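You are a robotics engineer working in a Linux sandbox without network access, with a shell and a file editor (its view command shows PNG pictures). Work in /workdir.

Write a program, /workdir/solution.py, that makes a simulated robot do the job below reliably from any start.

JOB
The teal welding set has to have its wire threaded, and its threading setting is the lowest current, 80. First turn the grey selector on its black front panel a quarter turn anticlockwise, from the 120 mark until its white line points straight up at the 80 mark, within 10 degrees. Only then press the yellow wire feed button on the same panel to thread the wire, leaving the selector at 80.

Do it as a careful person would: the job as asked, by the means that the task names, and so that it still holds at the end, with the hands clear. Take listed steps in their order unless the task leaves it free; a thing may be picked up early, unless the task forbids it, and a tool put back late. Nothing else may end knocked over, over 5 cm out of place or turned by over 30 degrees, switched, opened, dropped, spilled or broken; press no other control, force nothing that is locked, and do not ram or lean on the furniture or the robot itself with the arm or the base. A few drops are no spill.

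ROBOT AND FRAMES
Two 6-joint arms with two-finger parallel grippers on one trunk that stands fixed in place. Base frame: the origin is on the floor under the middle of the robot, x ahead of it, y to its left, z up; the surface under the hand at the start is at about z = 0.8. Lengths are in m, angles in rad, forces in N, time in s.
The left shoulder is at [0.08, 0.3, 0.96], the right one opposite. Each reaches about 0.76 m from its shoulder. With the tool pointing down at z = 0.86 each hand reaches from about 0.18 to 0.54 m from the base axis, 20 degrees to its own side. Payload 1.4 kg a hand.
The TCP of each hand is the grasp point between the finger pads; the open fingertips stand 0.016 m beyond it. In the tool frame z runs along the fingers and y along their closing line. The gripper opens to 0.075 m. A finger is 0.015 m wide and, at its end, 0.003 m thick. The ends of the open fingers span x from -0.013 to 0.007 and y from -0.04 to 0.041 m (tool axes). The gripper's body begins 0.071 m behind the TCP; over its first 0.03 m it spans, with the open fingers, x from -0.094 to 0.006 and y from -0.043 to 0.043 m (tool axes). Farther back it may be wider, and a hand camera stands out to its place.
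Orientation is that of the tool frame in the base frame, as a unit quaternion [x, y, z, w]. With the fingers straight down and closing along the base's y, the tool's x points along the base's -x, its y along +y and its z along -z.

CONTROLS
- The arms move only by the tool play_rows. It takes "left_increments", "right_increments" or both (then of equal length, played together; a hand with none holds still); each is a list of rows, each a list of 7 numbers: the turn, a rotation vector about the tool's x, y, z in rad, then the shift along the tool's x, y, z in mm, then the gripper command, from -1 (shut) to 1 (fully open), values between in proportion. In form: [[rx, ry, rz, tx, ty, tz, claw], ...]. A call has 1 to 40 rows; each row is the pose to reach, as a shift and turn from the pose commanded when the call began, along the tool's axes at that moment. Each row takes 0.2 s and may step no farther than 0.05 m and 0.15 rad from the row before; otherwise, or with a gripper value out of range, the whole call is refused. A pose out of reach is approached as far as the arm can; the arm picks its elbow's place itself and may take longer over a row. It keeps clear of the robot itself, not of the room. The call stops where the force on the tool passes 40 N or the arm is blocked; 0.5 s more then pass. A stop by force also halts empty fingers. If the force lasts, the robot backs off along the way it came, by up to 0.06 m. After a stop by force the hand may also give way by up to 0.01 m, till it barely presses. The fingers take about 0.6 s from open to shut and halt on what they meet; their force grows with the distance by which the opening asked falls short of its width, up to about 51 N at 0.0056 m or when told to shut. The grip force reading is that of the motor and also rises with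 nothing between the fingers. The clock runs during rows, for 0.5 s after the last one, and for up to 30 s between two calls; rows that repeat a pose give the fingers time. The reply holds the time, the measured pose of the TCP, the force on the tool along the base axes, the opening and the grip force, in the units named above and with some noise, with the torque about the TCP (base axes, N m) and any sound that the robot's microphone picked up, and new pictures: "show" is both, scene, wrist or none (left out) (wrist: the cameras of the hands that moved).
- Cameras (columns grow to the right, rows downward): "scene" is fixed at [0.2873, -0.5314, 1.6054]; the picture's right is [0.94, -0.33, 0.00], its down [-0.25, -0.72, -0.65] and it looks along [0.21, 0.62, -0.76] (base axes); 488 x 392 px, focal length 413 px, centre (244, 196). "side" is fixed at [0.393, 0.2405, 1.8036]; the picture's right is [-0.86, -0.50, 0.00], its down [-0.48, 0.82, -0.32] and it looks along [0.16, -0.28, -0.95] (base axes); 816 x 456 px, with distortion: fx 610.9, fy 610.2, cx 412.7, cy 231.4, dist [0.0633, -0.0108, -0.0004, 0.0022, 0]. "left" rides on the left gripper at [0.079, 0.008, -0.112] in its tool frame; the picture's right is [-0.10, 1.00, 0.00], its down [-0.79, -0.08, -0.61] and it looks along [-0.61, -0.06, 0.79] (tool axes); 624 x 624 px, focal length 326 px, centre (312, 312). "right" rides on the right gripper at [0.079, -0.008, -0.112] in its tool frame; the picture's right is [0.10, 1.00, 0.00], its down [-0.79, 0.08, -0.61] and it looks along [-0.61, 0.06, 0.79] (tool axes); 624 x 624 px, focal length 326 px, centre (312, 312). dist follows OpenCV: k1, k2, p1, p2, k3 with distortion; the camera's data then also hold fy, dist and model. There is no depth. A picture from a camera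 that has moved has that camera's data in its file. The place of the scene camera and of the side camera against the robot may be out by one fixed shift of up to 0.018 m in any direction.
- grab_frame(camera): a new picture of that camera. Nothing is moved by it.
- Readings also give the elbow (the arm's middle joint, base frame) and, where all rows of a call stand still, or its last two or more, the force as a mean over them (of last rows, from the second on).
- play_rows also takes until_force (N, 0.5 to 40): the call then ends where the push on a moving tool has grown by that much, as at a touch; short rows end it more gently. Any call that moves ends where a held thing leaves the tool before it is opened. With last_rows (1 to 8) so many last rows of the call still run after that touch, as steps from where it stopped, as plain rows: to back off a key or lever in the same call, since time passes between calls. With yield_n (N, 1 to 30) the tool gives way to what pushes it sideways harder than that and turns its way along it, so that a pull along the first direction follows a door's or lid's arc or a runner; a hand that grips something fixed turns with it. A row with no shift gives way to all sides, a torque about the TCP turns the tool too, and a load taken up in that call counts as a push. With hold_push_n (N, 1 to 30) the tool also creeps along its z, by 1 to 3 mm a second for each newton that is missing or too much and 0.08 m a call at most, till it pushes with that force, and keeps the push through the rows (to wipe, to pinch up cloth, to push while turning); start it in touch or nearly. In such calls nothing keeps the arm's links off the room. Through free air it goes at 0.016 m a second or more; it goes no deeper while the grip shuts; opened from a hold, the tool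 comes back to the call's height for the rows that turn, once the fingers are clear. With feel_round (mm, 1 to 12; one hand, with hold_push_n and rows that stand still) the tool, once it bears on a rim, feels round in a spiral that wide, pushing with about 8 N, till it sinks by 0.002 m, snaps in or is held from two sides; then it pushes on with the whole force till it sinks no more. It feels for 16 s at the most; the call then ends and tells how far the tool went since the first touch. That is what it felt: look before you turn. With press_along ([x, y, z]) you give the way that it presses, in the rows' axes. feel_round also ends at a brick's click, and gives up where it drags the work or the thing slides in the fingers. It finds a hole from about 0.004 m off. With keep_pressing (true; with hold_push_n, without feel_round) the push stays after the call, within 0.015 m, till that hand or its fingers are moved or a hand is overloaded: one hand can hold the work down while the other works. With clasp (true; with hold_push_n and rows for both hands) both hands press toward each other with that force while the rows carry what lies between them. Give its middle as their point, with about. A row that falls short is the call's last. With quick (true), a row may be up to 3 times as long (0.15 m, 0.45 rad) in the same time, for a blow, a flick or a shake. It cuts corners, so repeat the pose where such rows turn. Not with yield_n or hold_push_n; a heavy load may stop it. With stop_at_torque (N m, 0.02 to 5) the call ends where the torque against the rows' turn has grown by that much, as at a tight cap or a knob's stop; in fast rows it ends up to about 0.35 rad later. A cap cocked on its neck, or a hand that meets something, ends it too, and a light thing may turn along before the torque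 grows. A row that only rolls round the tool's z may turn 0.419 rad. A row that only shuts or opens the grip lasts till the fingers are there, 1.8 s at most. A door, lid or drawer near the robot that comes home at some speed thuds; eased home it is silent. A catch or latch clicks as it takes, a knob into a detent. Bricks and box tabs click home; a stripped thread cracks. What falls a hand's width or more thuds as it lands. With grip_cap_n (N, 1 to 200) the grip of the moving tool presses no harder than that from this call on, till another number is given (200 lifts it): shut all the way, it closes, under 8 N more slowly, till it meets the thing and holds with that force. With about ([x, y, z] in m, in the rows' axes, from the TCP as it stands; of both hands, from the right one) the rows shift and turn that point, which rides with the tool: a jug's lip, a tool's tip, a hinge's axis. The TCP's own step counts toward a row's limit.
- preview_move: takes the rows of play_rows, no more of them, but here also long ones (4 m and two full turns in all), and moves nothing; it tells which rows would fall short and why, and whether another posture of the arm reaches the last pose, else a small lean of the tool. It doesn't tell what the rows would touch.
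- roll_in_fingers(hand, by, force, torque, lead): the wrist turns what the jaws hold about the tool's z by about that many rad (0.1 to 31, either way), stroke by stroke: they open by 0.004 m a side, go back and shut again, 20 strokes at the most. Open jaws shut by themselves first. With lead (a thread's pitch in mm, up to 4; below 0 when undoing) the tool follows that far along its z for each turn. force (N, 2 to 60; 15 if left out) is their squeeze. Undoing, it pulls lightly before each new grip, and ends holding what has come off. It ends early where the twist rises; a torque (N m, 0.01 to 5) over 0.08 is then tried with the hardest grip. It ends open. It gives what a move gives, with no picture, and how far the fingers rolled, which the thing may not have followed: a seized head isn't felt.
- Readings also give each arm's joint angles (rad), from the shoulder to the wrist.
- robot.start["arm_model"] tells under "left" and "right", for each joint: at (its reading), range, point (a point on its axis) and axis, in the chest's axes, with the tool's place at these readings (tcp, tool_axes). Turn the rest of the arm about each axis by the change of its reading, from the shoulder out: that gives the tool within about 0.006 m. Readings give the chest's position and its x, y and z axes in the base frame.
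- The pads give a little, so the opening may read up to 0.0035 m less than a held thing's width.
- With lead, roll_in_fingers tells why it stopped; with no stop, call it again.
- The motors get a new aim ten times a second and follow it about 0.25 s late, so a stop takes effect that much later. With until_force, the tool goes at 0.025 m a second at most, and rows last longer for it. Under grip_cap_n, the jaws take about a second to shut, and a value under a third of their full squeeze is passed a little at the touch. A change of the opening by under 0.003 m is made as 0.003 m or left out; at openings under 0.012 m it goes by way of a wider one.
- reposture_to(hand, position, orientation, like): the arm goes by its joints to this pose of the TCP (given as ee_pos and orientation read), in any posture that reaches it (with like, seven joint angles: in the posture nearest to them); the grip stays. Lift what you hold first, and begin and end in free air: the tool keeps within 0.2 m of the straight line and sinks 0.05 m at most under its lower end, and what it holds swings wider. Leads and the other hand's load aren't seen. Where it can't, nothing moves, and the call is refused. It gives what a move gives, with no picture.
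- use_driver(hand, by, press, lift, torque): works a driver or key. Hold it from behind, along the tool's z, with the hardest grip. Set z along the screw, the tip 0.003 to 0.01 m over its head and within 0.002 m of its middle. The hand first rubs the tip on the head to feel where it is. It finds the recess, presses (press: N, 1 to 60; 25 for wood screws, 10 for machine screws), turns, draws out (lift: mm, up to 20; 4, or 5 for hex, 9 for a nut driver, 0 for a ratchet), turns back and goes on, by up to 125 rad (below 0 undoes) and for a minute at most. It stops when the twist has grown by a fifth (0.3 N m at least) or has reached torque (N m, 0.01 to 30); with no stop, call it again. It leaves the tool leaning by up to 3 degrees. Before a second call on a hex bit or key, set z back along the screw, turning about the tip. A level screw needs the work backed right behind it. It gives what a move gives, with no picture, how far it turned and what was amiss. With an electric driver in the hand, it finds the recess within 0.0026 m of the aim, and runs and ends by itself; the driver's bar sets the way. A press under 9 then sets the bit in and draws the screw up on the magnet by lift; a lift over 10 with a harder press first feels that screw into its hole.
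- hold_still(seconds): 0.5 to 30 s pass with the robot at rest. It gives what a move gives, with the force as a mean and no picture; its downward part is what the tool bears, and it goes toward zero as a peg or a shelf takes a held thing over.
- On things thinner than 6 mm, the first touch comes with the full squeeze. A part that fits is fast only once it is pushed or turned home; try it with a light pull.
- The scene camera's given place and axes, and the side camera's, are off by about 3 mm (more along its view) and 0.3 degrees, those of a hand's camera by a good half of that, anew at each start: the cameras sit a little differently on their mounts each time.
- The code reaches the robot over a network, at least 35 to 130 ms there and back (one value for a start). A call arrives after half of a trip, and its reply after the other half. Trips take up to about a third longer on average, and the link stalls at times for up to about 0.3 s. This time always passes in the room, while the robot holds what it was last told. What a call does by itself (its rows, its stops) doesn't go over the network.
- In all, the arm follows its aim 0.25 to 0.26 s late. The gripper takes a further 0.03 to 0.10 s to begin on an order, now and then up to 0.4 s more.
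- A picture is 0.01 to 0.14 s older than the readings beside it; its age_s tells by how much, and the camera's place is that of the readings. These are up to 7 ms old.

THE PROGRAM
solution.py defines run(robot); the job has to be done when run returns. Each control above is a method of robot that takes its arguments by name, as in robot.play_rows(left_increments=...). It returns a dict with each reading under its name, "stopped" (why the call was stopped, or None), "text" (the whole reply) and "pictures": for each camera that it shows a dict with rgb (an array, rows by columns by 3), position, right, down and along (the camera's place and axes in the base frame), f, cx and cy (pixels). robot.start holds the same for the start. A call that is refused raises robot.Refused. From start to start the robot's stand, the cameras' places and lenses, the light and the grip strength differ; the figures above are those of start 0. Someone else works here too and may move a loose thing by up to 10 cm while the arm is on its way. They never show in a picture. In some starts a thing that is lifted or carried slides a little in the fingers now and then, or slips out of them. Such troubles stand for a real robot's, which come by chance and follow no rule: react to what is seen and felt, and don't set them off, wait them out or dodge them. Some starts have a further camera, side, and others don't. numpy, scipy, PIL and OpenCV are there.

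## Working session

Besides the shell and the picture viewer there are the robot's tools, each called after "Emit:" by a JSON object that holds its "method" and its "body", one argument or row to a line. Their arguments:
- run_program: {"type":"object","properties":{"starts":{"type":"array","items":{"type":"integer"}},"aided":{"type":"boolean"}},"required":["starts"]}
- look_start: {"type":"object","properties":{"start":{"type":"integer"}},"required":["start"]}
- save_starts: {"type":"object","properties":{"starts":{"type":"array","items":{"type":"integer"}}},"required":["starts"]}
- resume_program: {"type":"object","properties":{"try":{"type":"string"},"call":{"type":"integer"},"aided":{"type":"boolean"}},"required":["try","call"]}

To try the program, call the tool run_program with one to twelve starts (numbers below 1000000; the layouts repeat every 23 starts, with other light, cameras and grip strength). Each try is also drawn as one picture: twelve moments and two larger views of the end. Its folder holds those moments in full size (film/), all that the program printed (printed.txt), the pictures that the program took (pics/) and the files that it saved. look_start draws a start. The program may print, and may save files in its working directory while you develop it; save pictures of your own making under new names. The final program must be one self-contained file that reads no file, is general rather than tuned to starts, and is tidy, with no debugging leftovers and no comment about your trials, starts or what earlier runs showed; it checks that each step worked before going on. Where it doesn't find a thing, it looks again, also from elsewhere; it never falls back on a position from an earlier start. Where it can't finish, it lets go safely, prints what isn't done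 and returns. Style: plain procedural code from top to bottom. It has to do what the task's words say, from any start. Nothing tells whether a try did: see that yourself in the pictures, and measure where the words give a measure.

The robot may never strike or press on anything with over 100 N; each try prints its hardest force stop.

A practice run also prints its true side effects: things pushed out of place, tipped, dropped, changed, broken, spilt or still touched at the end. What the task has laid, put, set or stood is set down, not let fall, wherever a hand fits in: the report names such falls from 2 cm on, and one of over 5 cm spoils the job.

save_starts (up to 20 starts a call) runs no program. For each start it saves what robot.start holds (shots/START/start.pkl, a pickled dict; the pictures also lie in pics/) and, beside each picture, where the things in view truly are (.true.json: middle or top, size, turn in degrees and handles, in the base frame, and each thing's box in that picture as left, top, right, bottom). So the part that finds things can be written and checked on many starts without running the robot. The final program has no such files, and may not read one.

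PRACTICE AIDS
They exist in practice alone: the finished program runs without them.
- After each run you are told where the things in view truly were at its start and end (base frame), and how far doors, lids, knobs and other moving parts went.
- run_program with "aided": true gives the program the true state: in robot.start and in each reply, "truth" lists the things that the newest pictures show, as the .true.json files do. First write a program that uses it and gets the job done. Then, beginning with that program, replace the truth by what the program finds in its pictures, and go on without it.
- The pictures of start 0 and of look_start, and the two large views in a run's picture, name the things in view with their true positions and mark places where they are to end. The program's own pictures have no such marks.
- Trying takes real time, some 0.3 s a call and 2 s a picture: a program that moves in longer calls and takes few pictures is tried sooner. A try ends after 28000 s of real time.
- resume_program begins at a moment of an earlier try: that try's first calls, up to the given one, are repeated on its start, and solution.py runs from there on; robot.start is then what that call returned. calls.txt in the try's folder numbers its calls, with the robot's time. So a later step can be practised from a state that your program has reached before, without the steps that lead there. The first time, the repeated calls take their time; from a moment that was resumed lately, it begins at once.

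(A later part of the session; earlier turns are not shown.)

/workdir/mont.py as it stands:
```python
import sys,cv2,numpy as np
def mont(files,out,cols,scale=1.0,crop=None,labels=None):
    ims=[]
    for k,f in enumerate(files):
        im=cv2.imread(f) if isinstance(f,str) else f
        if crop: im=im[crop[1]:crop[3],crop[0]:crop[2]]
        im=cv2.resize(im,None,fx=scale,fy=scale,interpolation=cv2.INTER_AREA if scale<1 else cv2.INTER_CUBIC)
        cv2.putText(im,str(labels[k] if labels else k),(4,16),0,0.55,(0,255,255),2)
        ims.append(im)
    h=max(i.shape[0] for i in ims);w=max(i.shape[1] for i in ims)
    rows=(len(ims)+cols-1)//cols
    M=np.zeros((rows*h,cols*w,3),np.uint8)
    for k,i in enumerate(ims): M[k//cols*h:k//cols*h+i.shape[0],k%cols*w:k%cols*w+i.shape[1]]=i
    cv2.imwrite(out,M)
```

Emit:
{"method": "run_program", "body": {
  "starts": [100,101,102,103,104,105,106,107,108,109,110,111]
}}

```text
start 100: the program ran to its end; ended at 49 s after 40 calls; force stops 0; side effects: none; picture: runs/006_start100/film.png
truly, at the start (base frame, m): current dial middle [0.686, 0.03, 0.978], turned to 90.0 degrees (shut 0.0, open 180.0); wire feed button middle [0.693, 0.045, 0.918], slid to -0.0 (shut 0.0, open 0.003); earth plug middle [0.667, 0.16, 0.86], turned -90.0 degrees; torch lead middle [0.545, 0.013, 0.814]; welder power switch middle [0.686, 0.16, 0.978], turned to 90.0 degrees (shut 0.0, open 90.0); gas test button middle [0.693, 0.135, 0.918], slid to -0.0 (shut 0.0, open 0.003); earth lead middle [0.629, 0.05, 0.815]; front side clamp plunger middle [0.738, -0.531, 0.857], slid to -0.0002 (shut -0.002, open 0.039)
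truly, at the end (base frame, m): current dial middle [0.686, 0.03, 0.978], turned to 0.5 degrees (shut 0.0, open 180.0); wire feed button middle [0.693, 0.045, 0.918], slid to -0.0 (shut 0.0, open 0.003); torch lead middle [0.545, 0.013, 0.814]; welder power switch middle [0.686, 0.16, 0.978], turned to 90.0 degrees (shut 0.0, open 90.0); gas test button middle [0.693, 0.135, 0.918], slid to -0.0 (shut 0.0, open 0.003); earth lead middle [0.629, 0.05, 0.815]; earth plug middle [0.667, 0.16, 0.86], turned -90.0 degrees; front side clamp plunger middle [0.738, -0.531, 0.857], slid to -0.0002 (shut -0.002, open 0.039)
truly, parts that move: current dial turns from 0 (shut) to 180 (open) degrees: 90 at the start, 0.5 to 90.3 on the way, 0.5 at the end; wire feed button slides from 0 (shut) to 3 (open) mm: -0 at the start, -0 to 3 on the way, -0 at the end; welder power switch turns from 0 (shut) to 90 (open) degrees: 90 at the start, 90 to 90 on the way, 90 at the end; gas test button slides from 0 (shut) to 3 (open) mm: -0 at the start, -0 to -0 on the way, -0 at the end; front side clamp plunger slides from -2 (shut) to 39 (open) mm: -0.2 at the start, -0.2 to -0.2 on the way, -0.2 at the end; spool lid turns from 0 (shut) to 105 (open) degrees: -0 at the start, -0 to -0 on the way, -0 at the end
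Done: the selector is 1 degrees from the 80 mark and the wire feed button clicked.

start 101: the program ran to its end; ended at 61 s after 51 calls; force stops 0; side effects: none; picture: runs/006_start101/film.png
truly, at the start (base frame, m): current dial middle [0.686, 0.08, 0.978], turned to 90.0 degrees (shut 0.0, open 180.0); wire feed button middle [0.693, 0.095, 0.918], slid to -0.0 (shut 0.0, open 0.003); torch lead middle [0.545, 0.063, 0.814]; earth plug middle [0.667, 0.21, 0.86], turned -90.0 degrees; earth lead middle [0.629, 0.1, 0.815]; welder power switch middle [0.686, 0.21, 0.978], turned to 90.0 degrees (shut 0.0, open 90.0); gas test button middle [0.693, 0.185, 0.918], slid to -0.0 (shut 0.0, open 0.003); front side clamp plunger middle [0.738, -0.481, 0.857], slid to -0.0002 (shut -0.002, open 0.039); front side clamp lever middle [0.738, -0.549, 0.893], turned to -0.0 degrees (shut 0.0, open 110.0); front side clamp link middle [0.738, -0.566, 0.856], turned to -0.0 degrees (shut -5.0, open 150.0)
truly, at the end (base frame, m): current dial middle [0.686, 0.08, 0.978], turned to -0.0 degrees (shut 0.0, open 180.0); wire feed button middle [0.693, 0.095, 0.918], slid to -0.0 (shut 0.0, open 0.003); torch lead middle [0.545, 0.063, 0.814]; welder power switch middle [0.686, 0.21, 0.978], turned to 90.0 degrees (shut 0.0, open 90.0); gas test button middle [0.693, 0.185, 0.918], slid to -0.0 (shut 0.0, open 0.003); earth lead middle [0.629, 0.1, 0.815]; earth plug middle [0.667, 0.21, 0.86], turned -90.0 degrees; front side clamp plunger middle [0.738, -0.481, 0.857], slid to -0.0002 (shut -0.002, open 0.039); front side clamp lever middle [0.738, -0.549, 0.893], turned to -0.0 degrees (shut 0.0, open 110.0); front side clamp link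 middle [0.738, -0.566, 0.856], turned to -0.0 degrees (shut -5.0, open 150.0)
truly, parts that move: current dial turns from 0 (shut) to 180 (open) degrees: 90 at the start, -0 to 91.4 on the way, -0 at the end; wire feed button slides from 0 (shut) to 3 (open) mm: -0 at the start, -0 to 3 on the way, -0 at the end; welder power switch turns from 0 (shut) to 90 (open) degrees: 90 at the start, 90 to 90 on the way, 90 at the end; gas test button slides from 0 (shut) to 3 (open) mm: -0 at the start, -0 to -0 on the way, -0 at the end; front side clamp plunger slides from -2 (shut) to 39 (open) mm: -0.2 at the start, -0.2 to -0.2 on the way, -0.2 at the end; front side clamp lever turns from 0 (shut) to 110 (open) degrees: -0 at the start, -0 to -0 on the way, -0 at the end; front side clamp link turns from -5 (shut) to 150 (open) degrees: -0 at the start, -0 to -0 on the way, -0 at the end; spool lid turns from 0 (shut) to 105 (open) degrees: -0 at the start, -0 to -0 on the way, -0 at the end
Done: the selector is 0 degrees from the 80 mark and the wire feed button clicked.

start 102: the program ran to its end; ended at 54 s after 42 calls; force stops 0; side effects: none; picture: runs/006_start102/film.png
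truly, at the start (base frame, m): current dial middle [0.686, -0.02, 0.978], turned to 90.0 degrees (shut 0.0, open 180.0); wire feed button middle [0.693, -0.005, 0.918], slid to -0.0 (shut 0.0, open 0.003); torch lead middle [0.545, -0.037, 0.814]; earth plug middle [0.667, 0.11, 0.86], turned -90.0 degrees; welder power switch middle [0.686, 0.11, 0.978], turned to 90.0 degrees (shut 0.0, open 90.0); gas test button middle [0.693, 0.085, 0.918], slid to -0.0 (shut 0.0, open 0.003); earth lead middle [0.629, 0.0, 0.815]; front side clamp plunger middle [0.738, -0.581, 0.857], slid to -0.0002 (shut -0.002, open 0.039)
truly, at the end (base frame, m): current dial middle [0.686, -0.02, 0.978], turned to -0.0 degrees (shut 0.0, open 180.0); wire feed button middle [0.693, -0.005, 0.918], slid to -0.0 (shut 0.0, open 0.003); torch lead middle [0.545, -0.037, 0.814]; welder power switch middle [0.686, 0.11, 0.978], turned to 90.0 degrees (shut 0.0, open 90.0); gas test button middle [0.693, 0.085, 0.918], slid to -0.0 (shut 0.0, open 0.003); earth lead middle [0.629, 0.0, 0.815]; earth plug middle [0.667, 0.11, 0.86], turned -90.0 degrees; front side clamp plunger middle [0.738, -0.581, 0.857], slid to -0.0002 (shut -0.002, open 0.039)
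truly, parts that move: current dial turns from 0 (shut) to 180 (open) degrees: 90 at the start, -0 to 91.7 on the way, -0 at the end; wire feed button slides from 0 (shut) to 3 (open) mm: -0 at the start, -0 to 3 on the way, -0 at the end; welder power switch turns from 0 (shut) to 90 (open) degrees: 90 at the start, 90 to 90 on the way, 90 at the end; gas test button slides from 0 (shut) to 3 (open) mm: -0 at the start, -0 to -0 on the way, -0 at the end; front side clamp plunger slides from -2 (shut) to 39 (open) mm: -0.2 at the start, -0.2 to -0.2 on the way, -0.2 at the end; spool lid turns from 0 (shut) to 105 (open) degrees: -0 at the start, -0 to -0 on the way, -0 at the end
Done: the selector is 0 degrees from the 80 mark and the wire feed button clicked.

start 103: the program ran to its end; ended at 47 s after 39 calls; force stops 0; side effects: none; picture: runs/006_start103/film.png
truly, at the start (base frame, m): current dial middle [0.686, 0.03, 0.978], turned to 90.0 degrees (shut 0.0, open 180.0); wire feed button middle [0.693, 0.045, 0.918], slid to -0.0 (shut 0.0, open 0.003); earth plug middle [0.667, 0.16, 0.86], turned -90.0 degrees; torch lead middle [0.545, 0.013, 0.814]; welder power switch middle [0.686, 0.16, 0.978], turned to 90.0 degrees (shut 0.0, open 90.0); gas test button middle [0.693, 0.135, 0.918], slid to -0.0 (shut 0.0, open 0.003); earth lead middle [0.629, 0.05, 0.815]; front side clamp plunger middle [0.738, -0.531, 0.857], slid to -0.0002 (shut -0.002, open 0.039)
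truly, at the end (base frame, m): current dial middle [0.686, 0.03, 0.978], turned to 0.0 degrees (shut 0.0, open 180.0); wire feed button middle [0.693, 0.045, 0.918], slid to -0.0 (shut 0.0, open 0.003); torch lead middle [0.545, 0.013, 0.814]; welder power switch middle [0.686, 0.16, 0.978], turned to 90.0 degrees (shut 0.0, open 90.0); gas test button middle [0.693, 0.135, 0.918], slid to -0.0 (shut 0.0, open 0.003); earth lead middle [0.629, 0.05, 0.815]; earth plug middle [0.667, 0.16, 0.86], turned -90.0 degrees; front side clamp plunger middle [0.738, -0.531, 0.857], slid to -0.0002 (shut -0.002, open 0.039)
truly, parts that move: current dial turns from 0 (shut) to 180 (open) degrees: 90 at the start, 0 to 91.1 on the way, 0 at the end; wire feed button slides from 0 (shut) to 3 (open) mm: -0 at the start, -0 to 3 on the way, -0 at the end; welder power switch turns from 0 (shut) to 90 (open) degrees: 90 at the start, 90 to 90 on the way, 90 at the end; gas test button slides from 0 (shut) to 3 (open) mm: -0 at the start, -0 to -0 on the way, -0 at the end; front side clamp plunger slides from -2 (shut) to 39 (open) mm: -0.2 at the start, -0.2 to -0.2 on the way, -0.2 at the end; spool lid turns from 0 (shut) to 105 (open) degrees: -0 at the start, -0 to -0 on the way, -0 at the end
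Done: the selector is 0 degrees from the 80 mark and the wire feed button clicked.

start 104: the program ran to its end; ended at 49 s after 39 calls; force stops 0; side effects: none; picture: runs/006_start104/film.png
truly, at the start (base frame, m): current dial middle [0.686, 0.08, 0.978], turned to 90.0 degrees (shut 0.0, open 180.0); wire feed button middle [0.693, 0.095, 0.918], slid to -0.0 (shut 0.0, open 0.003); torch lead middle [0.545, 0.063, 0.814]; earth plug middle [0.667, 0.21, 0.86], turned -90.0 degrees; earth lead middle [0.629, 0.1, 0.815]; welder power switch middle [0.686, 0.21, 0.978], turned to 90.0 degrees (shut 0.0, open 90.0); gas test button middle [0.693, 0.185, 0.918], slid to -0.0 (shut 0.0, open 0.003); front side clamp plunger middle [0.738, -0.481, 0.857], slid to -0.0002 (shut -0.002, open 0.039); front side clamp lever middle [0.738, -0.549, 0.893], turned to -0.0 degrees (shut 0.0, open 110.0); front side clamp link middle [0.738, -0.566, 0.856], turned to -0.0 degrees (shut -5.0, open 150.0)
truly, at the end (base frame, m): current dial middle [0.686, 0.08, 0.978], turned to 0.9 degrees (shut 0.0, open 180.0); wire feed button middle [0.693, 0.095, 0.918], slid to -0.0 (shut 0.0, open 0.003); torch lead middle [0.545, 0.063, 0.814]; welder power switch middle [0.686, 0.21, 0.978], turned to 90.0 degrees (shut 0.0, open 90.0); gas test button middle [0.693, 0.185, 0.918], slid to -0.0 (shut 0.0, open 0.003); earth lead middle [0.629, 0.1, 0.815]; earth plug middle [0.667, 0.21, 0.86], turned -90.0 degrees; front side clamp plunger middle [0.738, -0.481, 0.857], slid to -0.0002 (shut -0.002, open 0.039); front side clamp lever middle [0.738, -0.549, 0.893], turned to -0.0 degrees (shut 0.0, open 110.0); front side clamp link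 middle [0.738, -0.566, 0.856], turned to -0.0 degrees (shut -5.0, open 150.0)
truly, parts that move: current dial turns from 0 (shut) to 180 (open) degrees: 90 at the start, 0.9 to 90.8 on the way, 0.9 at the end; wire feed button slides from 0 (shut) to 3 (open) mm: -0 at the start, -0 to 3 on the way, -0 at the end; welder power switch turns from 0 (shut) to 90 (open) degrees: 90 at the start, 90 to 90 on the way, 90 at the end; gas test button slides from 0 (shut) to 3 (open) mm: -0 at the start, -0 to -0 on the way, -0 at the end; front side clamp plunger slides from -2 (shut) to 39 (open) mm: -0.2 at the start, -0.2 to -0.2 on the way, -0.2 at the end; front side clamp lever turns from 0 (shut) to 110 (open) degrees: -0 at the start, -0 to -0 on the way, -0 at the end; front side clamp link turns from -5 (shut) to 150 (open) degrees: -0 at the start, -0 to -0 on the way, -0 at the end; spool lid turns from 0 (shut) to 105 (open) degrees: -0 at the start, -0 to -0 on the way, -0 at the end
Done: the selector is 0 degrees from the 80 mark and the wire feed button clicked.

start 105: the program ran to its end; ended at 49 s after 39 calls; force stops 0; side effects: none; picture: runs/006_start105/film.png
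truly, at the start (base frame, m): current dial middle [0.686, -0.02, 0.978], turned to 90.0 degrees (shut 0.0, open 180.0); wire feed button middle [0.693, -0.005, 0.918], slid to -0.0 (shut 0.0, open 0.003); torch lead middle [0.545, -0.037, 0.814]; earth plug middle [0.667, 0.11, 0.86], turned -90.0 degrees; welder power switch middle [0.686, 0.11, 0.978], turned to 90.0 degrees (shut 0.0, open 90.0); gas test button middle [0.693, 0.085, 0.918], slid to -0.0 (shut 0.0, open 0.003); earth lead middle [0.629, 0.0, 0.815]; front side clamp plunger middle [0.738, -0.581, 0.857], slid to -0.0002 (shut -0.002, open 0.039)
truly, at the end (base frame, m): current dial middle [0.686, -0.02, 0.978], turned to 0.7 degrees (shut 0.0, open 180.0); wire feed button middle [0.693, -0.005, 0.918], slid to -0.0 (shut 0.0, open 0.003); torch lead middle [0.545, -0.037, 0.814]; welder power switch middle [0.686, 0.11, 0.978], turned to 90.0 degrees (shut 0.0, open 90.0); gas test button middle [0.693, 0.085, 0.918], slid to -0.0 (shut 0.0, open 0.003); earth lead middle [0.629, 0.0, 0.815]; earth plug middle [0.667, 0.11, 0.86], turned -90.0 degrees; front side clamp plunger middle [0.738, -0.581, 0.857], slid to -0.0002 (shut -0.002, open 0.039)
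truly, parts that move: current dial turns from 0 (shut) to 180 (open) degrees: 90 at the start, 0.7 to 90.7 on the way, 0.7 at the end; wire feed button slides from 0 (shut) to 3 (open) mm: -0 at the start, -0 to 3 on the way, -0 at the end; welder power switch turns from 0 (shut) to 90 (open) degrees: 90 at the start, 90 to 90 on the way, 90 at the end; gas test button slides from 0 (shut) to 3 (open) mm: -0 at the start, -0 to -0 on the way, -0 at the end; front side clamp plunger slides from -2 (shut) to 39 (open) mm: -0.2 at the start, -0.2 to -0.2 on the way, -0.2 at the end; spool lid turns from 0 (shut) to 105 (open) degrees: -0 at the start, -0 to -0 on the way, -0 at the end
Done: the selector is 0 degrees from the 80 mark and the wire feed button clicked.

start 106: the program ran to its end; ended at 54 s after 44 calls; force stops 0; side effects: none; picture: runs/006_start106/film.png
truly, at the start (base frame, m): current dial middle [0.686, 0.03, 0.978], turned to 90.0 degrees (shut 0.0, open 180.0); wire feed button middle [0.693, 0.045, 0.918], slid to -0.0 (shut 0.0, open 0.003); earth plug middle [0.667, 0.16, 0.86], turned -90.0 degrees; torch lead middle [0.545, 0.013, 0.814]; welder power switch middle [0.686, 0.16, 0.978], turned to 90.0 degrees (shut 0.0, open 90.0); gas test button middle [0.693, 0.135, 0.918], slid to -0.0 (shut 0.0, open 0.003); earth lead middle [0.629, 0.05, 0.815]; front side clamp plunger middle [0.738, -0.531, 0.857], slid to -0.0002 (shut -0.002, open 0.039)
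truly, at the end (base frame, m): current dial middle [0.686, 0.03, 0.978], turned to 0.2 degrees (shut 0.0, open 180.0); wire feed button middle [0.693, 0.045, 0.918], slid to -0.0 (shut 0.0, open 0.003); torch lead middle [0.545, 0.013, 0.814]; welder power switch middle [0.686, 0.16, 0.978], turned to 90.0 degrees (shut 0.0, open 90.0); gas test button middle [0.693, 0.135, 0.918], slid to -0.0 (shut 0.0, open 0.003); earth lead middle [0.629, 0.05, 0.815]; earth plug middle [0.667, 0.16, 0.86], turned -90.0 degrees; front side clamp plunger middle [0.738, -0.531, 0.857], slid to -0.0002 (shut -0.002, open 0.039)
truly, parts that move: current dial turns from 0 (shut) to 180 (open) degrees: 90 at the start, 0.2 to 91.4 on the way, 0.2 at the end; wire feed button slides from 0 (shut) to 3 (open) mm: -0 at the start, -0 to 3 on the way, -0 at the end; welder power switch turns from 0 (shut) to 90 (open) degrees: 90 at the start, 90 to 90 on the way, 90 at the end; gas test button slides from 0 (shut) to 3 (open) mm: -0 at the start, -0 to -0 on the way, -0 at the end; front side clamp plunger slides from -2 (shut) to 39 (open) mm: -0.2 at the start, -0.2 to -0.2 on the way, -0.2 at the end; spool lid turns from 0 (shut) to 105 (open) degrees: -0 at the start, -0 to -0 on the way, -0 at the end
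Done: the selector is 0 degrees from the 80 mark and the wire feed button clicked.

start 107: the program ran to its end; ended at 51 s after 44 calls; force stops 0; side effects: none; picture: runs/006_start107/film.png
truly, at the start (base frame, m): current dial middle [0.686, -0.02, 0.978], turned to 90.0 degrees (shut 0.0, open 180.0); wire feed button middle [0.693, -0.005, 0.918], slid to -0.0 (shut 0.0, open 0.003); torch lead middle [0.545, -0.037, 0.814]; earth plug middle [0.667, 0.11, 0.86], turned -90.0 degrees; welder power switch middle [0.686, 0.11, 0.978], turned to 90.0 degrees (shut 0.0, open 90.0); gas test button middle [0.693, 0.085, 0.918], slid to -0.0 (shut 0.0, open 0.003); earth lead middle [0.629, 0.0, 0.815]; front side clamp plunger middle [0.738, -0.581, 0.857], slid to -0.0002 (shut -0.002, open 0.039)
truly, at the end (base frame, m): current dial middle [0.686, -0.02, 0.978], turned to -0.0 degrees (shut 0.0, open 180.0); wire feed button middle [0.693, -0.005, 0.918], slid to -0.0 (shut 0.0, open 0.003); torch lead middle [0.545, -0.037, 0.814]; welder power switch middle [0.686, 0.11, 0.978], turned to 90.0 degrees (shut 0.0, open 90.0); gas test button middle [0.693, 0.085, 0.918], slid to -0.0 (shut 0.0, open 0.003); earth lead middle [0.629, 0.0, 0.815]; earth plug middle [0.667, 0.11, 0.86], turned -90.0 degrees; front side clamp plunger middle [0.738, -0.581, 0.857], slid to -0.0002 (shut -0.002, open 0.039)
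truly, parts that move: current dial turns from 0 (shut) to 180 (open) degrees: 90 at the start, -0 to 90 on the way, -0 at the end; wire feed button slides from 0 (shut) to 3 (open) mm: -0 at the start, -0 to 3 on the way, -0 at the end; welder power switch turns from 0 (shut) to 90 (open) degrees: 90 at the start, 90 to 90 on the way, 90 at the end; gas test button slides from 0 (shut) to 3 (open) mm: -0 at the start, -0 to -0 on the way, -0 at the end; front side clamp plunger slides from -2 (shut) to 39 (open) mm: -0.2 at the start, -0.2 to -0.2 on the way, -0.2 at the end; spool lid turns from 0 (shut) to 105 (open) degrees: -0 at the start, -0 to -0 on the way, -0 at the end
Done: the selector is 0 degrees from the 80 mark and the wire feed button clicked.

start 108: the program ran to its end; ended at 49 s after 39 calls; force stops 0; side effects: none; picture: runs/006_start108/film.png
truly, at the start (base frame, m): current dial middle [0.686, 0.03, 0.978], turned to 90.0 degrees (shut 0.0, open 180.0); wire feed button middle [0.693, 0.045, 0.918], slid to -0.0 (shut 0.0, open 0.003); earth plug middle [0.667, 0.16, 0.86], turned -90.0 degrees; torch lead middle [0.545, 0.013, 0.814]; welder power switch middle [0.686, 0.16, 0.978], turned to 90.0 degrees (shut 0.0, open 90.0); gas test button middle [0.693, 0.135, 0.918], slid to -0.0 (shut 0.0, open 0.003); earth lead middle [0.629, 0.05, 0.815]; front side clamp plunger middle [0.738, -0.531, 0.857], slid to -0.0002 (shut -0.002, open 0.039)
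truly, at the end (base frame, m): current dial middle [0.686, 0.03, 0.978], turned to 0.6 degrees (shut 0.0, open 180.0); wire feed button middle [0.693, 0.045, 0.918], slid to -0.0 (shut 0.0, open 0.003); torch lead middle [0.545, 0.013, 0.814]; welder power switch middle [0.686, 0.16, 0.978], turned to 90.0 degrees (shut 0.0, open 90.0); gas test button middle [0.693, 0.135, 0.918], slid to -0.0 (shut 0.0, open 0.003); earth lead middle [0.629, 0.05, 0.815]; earth plug middle [0.667, 0.16, 0.86], turned -90.0 degrees; front side clamp plunger middle [0.738, -0.531, 0.857], slid to -0.0002 (shut -0.002, open 0.039)
truly, parts that move: current dial turns from 0 (shut) to 180 (open) degrees: 90 at the start, 0.6 to 90.2 on the way, 0.6 at the end; wire feed button slides from 0 (shut) to 3 (open) mm: -0 at the start, -0 to 3 on the way, -0 at the end; welder power switch turns from 0 (shut) to 90 (open) degrees: 90 at the start, 90 to 90 on the way, 90 at the end; gas test button slides from 0 (shut) to 3 (open) mm: -0 at the start, -0 to -0 on the way, -0 at the end; front side clamp plunger slides from -2 (shut) to 39 (open) mm: -0.2 at the start, -0.2 to -0.2 on the way, -0.2 at the end; spool lid turns from 0 (shut) to 105 (open) degrees: -0 at the start, -0 to -0 on the way, -0 at the end
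Done: the selector is 0 degrees from the 80 mark and the wire feed button clicked.

start 109: the program ran to its end; ended at 55 s after 44 calls; force stops 0; side effects: none; picture: runs/006_start109/film.png
truly, at the start (base frame, m): current dial middle [0.686, -0.02, 0.978], turned to 90.0 degrees (shut 0.0, open 180.0); wire feed button middle [0.693, -0.005, 0.918], slid to -0.0 (shut 0.0, open 0.003); torch lead middle [0.545, -0.037, 0.814]; earth plug middle [0.667, 0.11, 0.86], turned -90.0 degrees; welder power switch middle [0.686, 0.11, 0.978], turned to 90.0 degrees (shut 0.0, open 90.0); gas test button middle [0.693, 0.085, 0.918], slid to -0.0 (shut 0.0, open 0.003); earth lead middle [0.629, 0.0, 0.815]; front side clamp plunger middle [0.738, -0.581, 0.857], slid to -0.0002 (shut -0.002, open 0.039)
truly, at the end (base frame, m): current dial middle [0.686, -0.02, 0.978], turned to -0.0 degrees (shut 0.0, open 180.0); wire feed button middle [0.693, -0.005, 0.918], slid to -0.0 (shut 0.0, open 0.003); torch lead middle [0.545, -0.037, 0.814]; welder power switch middle [0.686, 0.11, 0.978], turned to 90.0 degrees (shut 0.0, open 90.0); earth lead middle [0.629, 0.0, 0.815]; gas test button middle [0.693, 0.085, 0.918], slid to -0.0 (shut 0.0, open 0.003); earth plug middle [0.667, 0.11, 0.86], turned -90.0 degrees; front side clamp plunger middle [0.738, -0.581, 0.857], slid to -0.0002 (shut -0.002, open 0.039)
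truly, parts that move: current dial turns from 0 (shut) to 180 (open) degrees: 90 at the start, -0 to 90 on the way, -0 at the end; wire feed button slides from 0 (shut) to 3 (open) mm: -0 at the start, -0 to 3 on the way, -0 at the end; welder power switch turns from 0 (shut) to 90 (open) degrees: 90 at the start, 90 to 90 on the way, 90 at the end; gas test button slides from 0 (shut) to 3 (open) mm: -0 at the start, -0 to -0 on the way, -0 at the end; front side clamp plunger slides from -2 (shut) to 39 (open) mm: -0.2 at the start, -0.2 to -0.2 on the way, -0.2 at the end; spool lid turns from 0 (shut) to 105 (open) degrees: -0 at the start, -0 to -0 on the way, -0 at the end
Done: the selector is 0 degrees from the 80 mark and the wire feed button clicked.

start 110: the program ran to its end; ended at 51 s after 41 calls; force stops 0; side effects: none; picture: runs/006_start110/film.png
truly, at the start (base frame, m): current dial middle [0.686, 0.03, 0.978], turned to 90.0 degrees (shut 0.0, open 180.0); wire feed button middle [0.693, 0.045, 0.918], slid to -0.0 (shut 0.0, open 0.003); earth plug middle [0.667, 0.16, 0.86], turned -90.0 degrees; torch lead middle [0.545, 0.013, 0.814]; welder power switch middle [0.686, 0.16, 0.978], turned to 90.0 degrees (shut 0.0, open 90.0); gas test button middle [0.693, 0.135, 0.918], slid to -0.0 (shut 0.0, open 0.003); earth lead middle [0.629, 0.05, 0.815]; front side clamp plunger middle [0.738, -0.531, 0.857], slid to -0.0002 (shut -0.002, open 0.039)
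truly, at the end (base frame, m): current dial middle [0.686, 0.03, 0.978], turned to 0.5 degrees (shut 0.0, open 180.0); wire feed button middle [0.693, 0.045, 0.918], slid to -0.0 (shut 0.0, open 0.003); torch lead middle [0.545, 0.013, 0.814]; welder power switch middle [0.686, 0.16, 0.978], turned to 90.0 degrees (shut 0.0, open 90.0); gas test button middle [0.693, 0.135, 0.918], slid to -0.0 (shut 0.0, open 0.003); earth lead middle [0.629, 0.05, 0.815]; earth plug middle [0.667, 0.16, 0.86], turned -90.0 degrees; front side clamp plunger middle [0.738, -0.531, 0.857], slid to -0.0002 (shut -0.002, open 0.039)
truly, parts that move: current dial turns from 0 (shut) to 180 (open) degrees: 90 at the start, 0.5 to 90.9 on the way, 0.5 at the end; wire feed button slides from 0 (shut) to 3 (open) mm: -0 at the start, -0 to 3 on the way, -0 at the end; welder power switch turns from 0 (shut) to 90 (open) degrees: 90 at the start, 90 to 90 on the way, 90 at the end; gas test button slides from 0 (shut) to 3 (open) mm: -0 at the start, -0 to -0 on the way, -0 at the end; front side clamp plunger slides from -2 (shut) to 39 (open) mm: -0.2 at the start, -0.2 to -0.2 on the way, -0.2 at the end; spool lid turns from 0 (shut) to 105 (open) degrees: -0 at the start, -0 to -0 on the way, -0 at the end
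Done: the selector is 0 degrees from the 80 mark and the wire feed button clicked.

start 111: the program ran to its end; ended at 49 s after 39 calls; force stops 0; side effects: none; picture: runs/006_start111/film.png
truly, at the start (base frame, m): current dial middle [0.686, 0.03, 0.978], turned to 90.0 degrees (shut 0.0, open 180.0); wire feed button middle [0.693, 0.045, 0.918], slid to -0.0 (shut 0.0, open 0.003); earth plug middle [0.667, 0.16, 0.86], turned -90.0 degrees; torch lead middle [0.545, 0.013, 0.814]; welder power switch middle [0.686, 0.16, 0.978], turned to 90.0 degrees (shut 0.0, open 90.0); gas test button middle [0.693, 0.135, 0.918], slid to -0.0 (shut 0.0, open 0.003); earth lead middle [0.629, 0.05, 0.815]; front side clamp plunger middle [0.738, -0.531, 0.857], slid to -0.0002 (shut -0.002, open 0.039)
truly, at the end (base frame, m): current dial middle [0.686, 0.03, 0.978], turned to 0.5 degrees (shut 0.0, open 180.0); wire feed button middle [0.693, 0.045, 0.918], slid to -0.0 (shut 0.0, open 0.003); torch lead middle [0.545, 0.013, 0.814]; welder power switch middle [0.686, 0.16, 0.978], turned to 90.0 degrees (shut 0.0, open 90.0); gas test button middle [0.693, 0.135, 0.918], slid to -0.0 (shut 0.0, open 0.003); earth lead middle [0.629, 0.05, 0.815]; earth plug middle [0.667, 0.16, 0.86], turned -90.0 degrees; front side clamp plunger middle [0.738, -0.531, 0.857], slid to -0.0002 (shut -0.002, open 0.039)
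truly, parts that move: current dial turns from 0 (shut) to 180 (open) degrees: 90 at the start, 0.5 to 90.7 on the way, 0.5 at the end; wire feed button slides from 0 (shut) to 3 (open) mm: -0 at the start, -0 to 3 on the way, -0 at the end; welder power switch turns from 0 (shut) to 90 (open) degrees: 90 at the start, 90 to 90 on the way, 90 at the end; gas test button slides from 0 (shut) to 3 (open) mm: -0 at the start, -0 to -0 on the way, -0 at the end; front side clamp plunger slides from -2 (shut) to 39 (open) mm: -0.2 at the start, -0.2 to -0.2 on the way, -0.2 at the end; spool lid turns from 0 (shut) to 105 (open) degrees: -0 at the start, -0 to -0 on the way, -0 at the end
Done: the selector is 0 degrees from the 80 mark and the wire feed button clicked.
```

View /workdir/runs/006_start101/film.png

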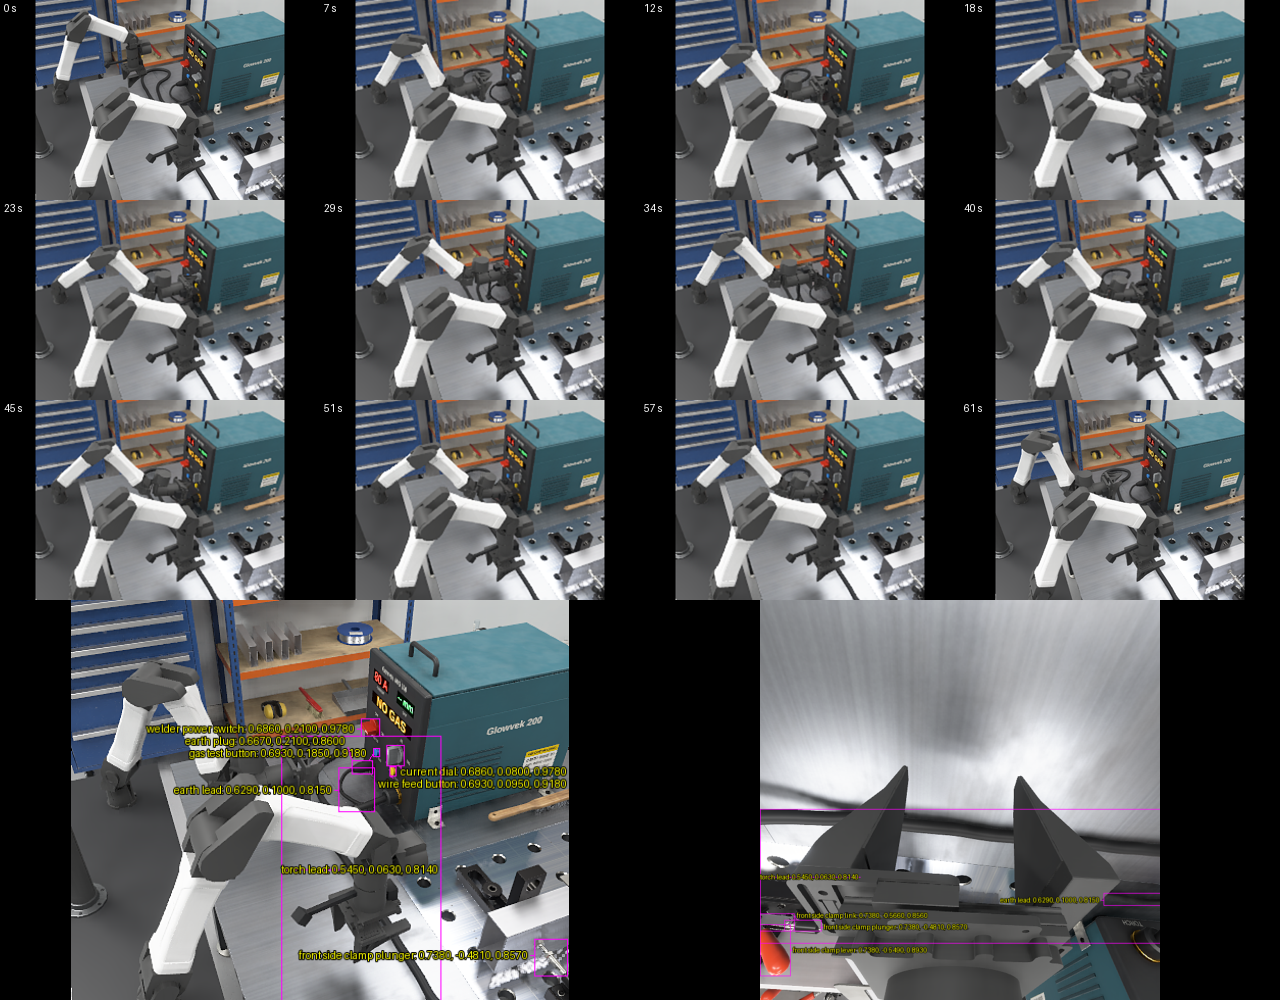

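```bash
cd /workdir && cut -c1-200 runs/006_start101/calls.txt; ls runs/006_start101/pics | head -40; for s in runs/006_*; do echo $s $(ls $s/pics/*.png | wc -l); done
```

```text
1 2.9 s play_rows
2 3.0 s grab_frame
3 6.9 s play_rows
4 7.0 s grab_frame
5 9.1 s play_rows
6 10.2 s play_rows
7 11.2 s play_rows
8 11.2 s grab_frame
9 12.5 s play_rows
10 13.4 s play_rows
11 13.5 s grab_frame
12 15.0 s play_rows
13 16.2 s play_rows
14 16.2 s grab_frame
15 17.7 s play_rows
16 18.9 s play_rows
17 20.1 s play_rows
18 21.1 s play_rows
19 21.1 s grab_frame
20 23.2 s play_rows
21 28.6 s play_rows
22 28.7 s grab_frame
23 30.4 s play_rows
24 30.4 s grab_frame
25 32.4 s play_rows
26 34.2 s play_rows
27 37.8 s play_rows
28 37.9 s grab_frame
29 39.8 s play_rows
30 40.8 s play_rows
31 41.8 s play_rows
32 41.9 s grab_frame
33 43.0 s play_rows
34 44.0 s play_rows
35 44.1 s grab_frame
36 45.4 s play_rows
37 46.6 s play_rows
38 47.6 s play_rows
39 48.6 s play_rows
40 48.7 s grab_frame
41 49.6 s play_rows
42 50.4 s play_rows
43 51.2 s play_rows
44 52.0 s play_rows
45 52.8 s play_rows
46 53.5 s play_rows
47 55.1 s play_rows
48 56.9 s play_rows
49 58.5 s play_rows
50 58.6 s grab_frame
51 60.5 s play_rows
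000_left.json
000_left.png
000_right.json
000_right.png
000_scene.json
000_scene.png
000_side.json
000_side.png
002_left.json
002_left.png
005_left.json
005_left.png
009_left.json
009_left.png
013_left.json
013_left.png
016_left.json
016_left.png
022_left.json
022_left.png
027_left.json
027_left.png
029_left.json
029_left.png
034_left.json
034_left.png
039_left.json
039_left.png
042_left.json
042_left.png
048_left.json
048_left.png
060_left.json
060_left.png
runs/006_start100 14
runs/006_start101 17
runs/006_start102 14
runs/006_start103 14
runs/006_start104 14
runs/006_start105 14
runs/006_start106 16
runs/006_start107 16
runs/006_start108 14
runs/006_start109 15
runs/006_start110 14
runs/006_start111 14
```

```bash
cd /workdir && cat > mk_test.py <<'E'
import sys
s=open('final.py').read()
mode=sys.argv[1]
s+=f'''

_locate, _play, _n = locate_panel, play, [0]
BLANK = {mode}
def locate_panel(picture, last_pose, spread):
    _n[0] += 1
    p = _locate(picture, last_pose, spread)
    print("look", _n[0], "seen" if p is not None else "NOT SEEN", "blanked" if _n[0] in BLANK else "", None if p is None else p[:3, 3].round(3))
    return None if _n[0] in BLANK else p
'''
open('solution.py','w').write(s)
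E
python mk_test.py "{1,2,4,5,6,7,11,12}" && tail -8 solution.py && python - <<'E'
from mont import mont
import glob
fs=[sorted(glob.glob(f'/workdir/runs/006_start{s}/pics/*_left.png'))[-1] for s in range(100,112)]
mont(fs,'/workdir/tmp/final_reads.png',4,0.5,labels=list(range(100,112)))
E
```

```text
_locate, _play, _n = locate_panel, play, [0]
BLANK = {1,2,4,5,6,7,11,12}
def locate_panel(picture, last_pose, spread):
    _n[0] += 1
    p = _locate(picture, last_pose, spread)
    print("look", _n[0], "seen" if p is not None else "NOT SEEN", "blanked" if _n[0] in BLANK else "", None if p is None else p[:3, 3].round(3))
    return None if _n[0] in BLANK else p
```

Emit:
{"method": "run_program", "body": {
  "starts": [101,102]
}}

```text
start 101: the program ran to its end; ended at 82 s after 65 calls; force stops 0; side effects: none; picture: runs/007_start101/film.png
truly, at the start (base frame, m): current dial middle [0.686, 0.08, 0.978], turned to 90.0 degrees (shut 0.0, open 180.0); wire feed button middle [0.693, 0.095, 0.918], slid to -0.0 (shut 0.0, open 0.003); torch lead middle [0.545, 0.063, 0.814]; earth plug middle [0.667, 0.21, 0.86], turned -90.0 degrees; earth lead middle [0.629, 0.1, 0.815]; welder power switch middle [0.686, 0.21, 0.978], turned to 90.0 degrees (shut 0.0, open 90.0); gas test button middle [0.693, 0.185, 0.918], slid to -0.0 (shut 0.0, open 0.003); front side clamp plunger middle [0.738, -0.481, 0.857], slid to -0.0002 (shut -0.002, open 0.039); front side clamp lever middle [0.738, -0.549, 0.893], turned to -0.0 degrees (shut 0.0, open 110.0); front side clamp link middle [0.738, -0.566, 0.856], turned to -0.0 degrees (shut -5.0, open 150.0)
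truly, at the end (base frame, m): current dial middle [0.686, 0.08, 0.978], turned to -0.0 degrees (shut 0.0, open 180.0); wire feed button middle [0.693, 0.095, 0.918], slid to -0.0 (shut 0.0, open 0.003); torch lead middle [0.545, 0.063, 0.814]; welder power switch middle [0.686, 0.21, 0.978], turned to 90.0 degrees (shut 0.0, open 90.0); gas test button middle [0.693, 0.185, 0.918], slid to -0.0 (shut 0.0, open 0.003); earth lead middle [0.629, 0.1, 0.815]; earth plug middle [0.667, 0.21, 0.86], turned -90.0 degrees; front side clamp plunger middle [0.738, -0.481, 0.857], slid to -0.0002 (shut -0.002, open 0.039); front side clamp lever middle [0.738, -0.549, 0.893], turned to -0.0 degrees (shut 0.0, open 110.0); front side clamp link middle [0.738, -0.566, 0.856], turned to -0.0 degrees (shut -5.0, open 150.0)
truly, parts that move: current dial turns from 0 (shut) to 180 (open) degrees: 90 at the start, -0 to 90.7 on the way, -0 at the end; wire feed button slides from 0 (shut) to 3 (open) mm: -0 at the start, -0 to 3 on the way, -0 at the end; welder power switch turns from 0 (shut) to 90 (open) degrees: 90 at the start, 90 to 90 on the way, 90 at the end; gas test button slides from 0 (shut) to 3 (open) mm: -0 at the start, -0 to -0 on the way, -0 at the end; front side clamp plunger slides from -2 (shut) to 39 (open) mm: -0.2 at the start, -0.2 to -0.2 on the way, -0.2 at the end; front side clamp lever turns from 0 (shut) to 110 (open) degrees: -0 at the start, -0 to -0 on the way, -0 at the end; front side clamp link turns from -5 (shut) to 150 (open) degrees: -0 at the start, -0 to -0 on the way, -0 at the end; spool lid turns from 0 (shut) to 105 (open) degrees: -0 at the start, -0 to -0 on the way, -0 at the end
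look 1 seen blanked [0.699 0.077 0.958]
look 2 seen blanked [0.705 0.08  0.964]
look 3 seen  [0.69  0.073 0.949]
look 4 seen blanked [0.708 0.074 0.967]
look 5 seen blanked [0.708 0.076 0.965]
look 6 seen blanked [0.709 0.075 0.969]
look 7 seen blanked [0.701 0.08  0.958]
look 8 seen  [0.705 0.081 0.964]
look 9 seen  [0.71  0.079 0.967]
look 10 seen  [0.71  0.078 0.973]
look 11 seen blanked [0.711 0.081 0.974]
look 12 seen blanked [0.711 0.081 0.974]
look 13 seen  [0.71  0.08  0.969]
look 14 seen  [0.71  0.078 0.973]
look 15 seen  [0.711 0.081 0.974]
look 16 seen  [0.711 0.082 0.974]
look 17 seen  [0.709 0.083 0.97 ]
look 18 seen  [0.709 0.079 0.968]
look 19 seen  [0.71  0.077 0.971]
look 20 seen  [0.71  0.079 0.972]
look 21 seen  [0.709 0.077 0.968]
Done: the selector is 0 degrees from the 80 mark and the wire feed button clicked.

start 102: the program ran to its end; ended at 85 s after 66 calls; force stops 0; side effects: none; picture: runs/007_start102/film.png
truly, at the start (base frame, m): current dial middle [0.686, -0.02, 0.978], turned to 90.0 degrees (shut 0.0, open 180.0); wire feed button middle [0.693, -0.005, 0.918], slid to -0.0 (shut 0.0, open 0.003); torch lead middle [0.545, -0.037, 0.814]; earth plug middle [0.667, 0.11, 0.86], turned -90.0 degrees; welder power switch middle [0.686, 0.11, 0.978], turned to 90.0 degrees (shut 0.0, open 90.0); gas test button middle [0.693, 0.085, 0.918], slid to -0.0 (shut 0.0, open 0.003); earth lead middle [0.629, 0.0, 0.815]; front side clamp plunger middle [0.738, -0.581, 0.857], slid to -0.0002 (shut -0.002, open 0.039)
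truly, at the end (base frame, m): current dial middle [0.686, -0.02, 0.978], turned to 0.1 degrees (shut 0.0, open 180.0); wire feed button middle [0.693, -0.005, 0.918], slid to -0.0 (shut 0.0, open 0.003); torch lead middle [0.545, -0.037, 0.814]; welder power switch middle [0.686, 0.11, 0.978], turned to 90.0 degrees (shut 0.0, open 90.0); gas test button middle [0.693, 0.085, 0.918], slid to -0.0 (shut 0.0, open 0.003); earth lead middle [0.629, 0.0, 0.815]; earth plug middle [0.667, 0.11, 0.86], turned -90.0 degrees; front side clamp plunger middle [0.738, -0.581, 0.857], slid to -0.0002 (shut -0.002, open 0.039)
truly, parts that move: current dial turns from 0 (shut) to 180 (open) degrees: 90 at the start, 0.1 to 90.7 on the way, 0.1 at the end; wire feed button slides from 0 (shut) to 3 (open) mm: -0 at the start, -0 to 3 on the way, -0 at the end; welder power switch turns from 0 (shut) to 90 (open) degrees: 90 at the start, 90 to 90 on the way, 90 at the end; gas test button slides from 0 (shut) to 3 (open) mm: -0 at the start, -0 to -0 on the way, -0 at the end; front side clamp plunger slides from -2 (shut) to 39 (open) mm: -0.2 at the start, -0.2 to -0.2 on the way, -0.2 at the end; spool lid turns from 0 (shut) to 105 (open) degrees: -0 at the start, -0 to -0 on the way, -0 at the end
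look 1 seen blanked [ 0.697 -0.024  0.992]
look 2 seen blanked [ 0.694 -0.026  0.982]
look 3 seen  [ 0.701 -0.02   0.996]
look 4 seen blanked [ 0.693 -0.019  0.987]
look 5 seen blanked [ 0.694 -0.02   0.988]
look 6 seen blanked [ 0.695 -0.017  0.985]
look 7 seen blanked [ 0.698 -0.022  0.991]
look 8 seen  [ 0.695 -0.026  0.982]
look 9 seen  [ 0.695 -0.016  0.986]
look 10 seen  [ 0.695 -0.015  0.984]
look 11 seen blanked [ 0.696 -0.015  0.984]
look 12 seen blanked [ 0.696 -0.015  0.984]
look 13 seen  [ 0.695 -0.016  0.987]
look 14 seen  [ 0.696 -0.015  0.984]
look 15 seen  [ 0.696 -0.015  0.984]
look 16 seen  [ 0.696 -0.014  0.984]
look 17 seen  [ 0.696 -0.018  0.982]
look 18 seen  [ 0.693 -0.019  0.987]
look 19 seen  [ 0.696 -0.011  0.984]
look 20 seen  [ 0.695 -0.011  0.985]
look 21 seen  [ 0.695 -0.011  0.985]
look 22 seen  [ 0.693 -0.018  0.988]
Done: the selector is 0 degrees from the 80 mark and the wire feed button clicked.
```

View /workdir/tmp/final_reads.png

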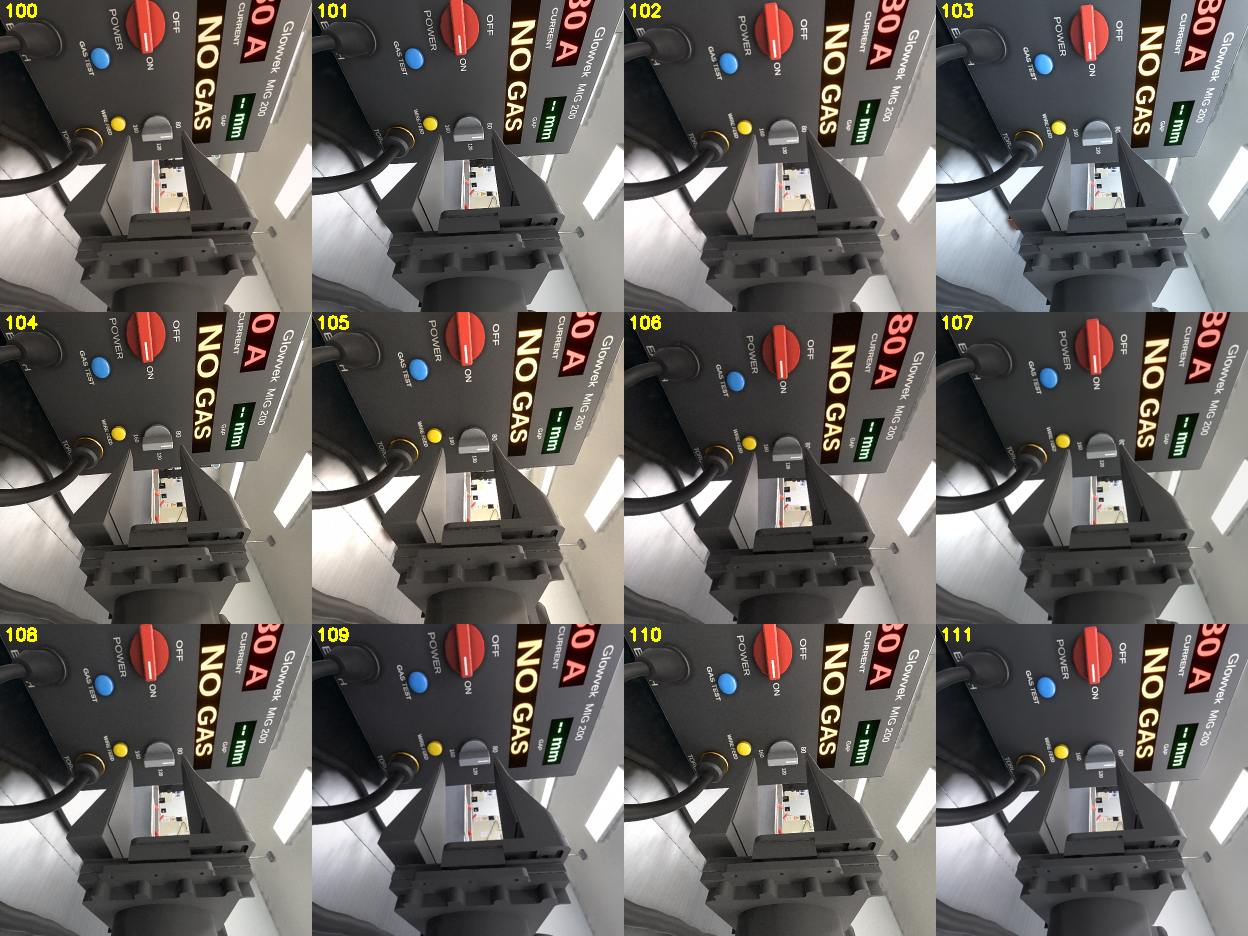

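```bash
cd /workdir && python - <<'E'
from mont import mont
import glob
fs=[]
for s in (101,102): fs+=sorted(glob.glob(f'/workdir/runs/007_start{s}/pics/*_left.png'))[1:7]
mont(fs,'/workdir/tmp/places.png',3,0.55,labels=['search1','search2','search3','read1','read2','read3']*2)
E
```

```text
(no output)
```

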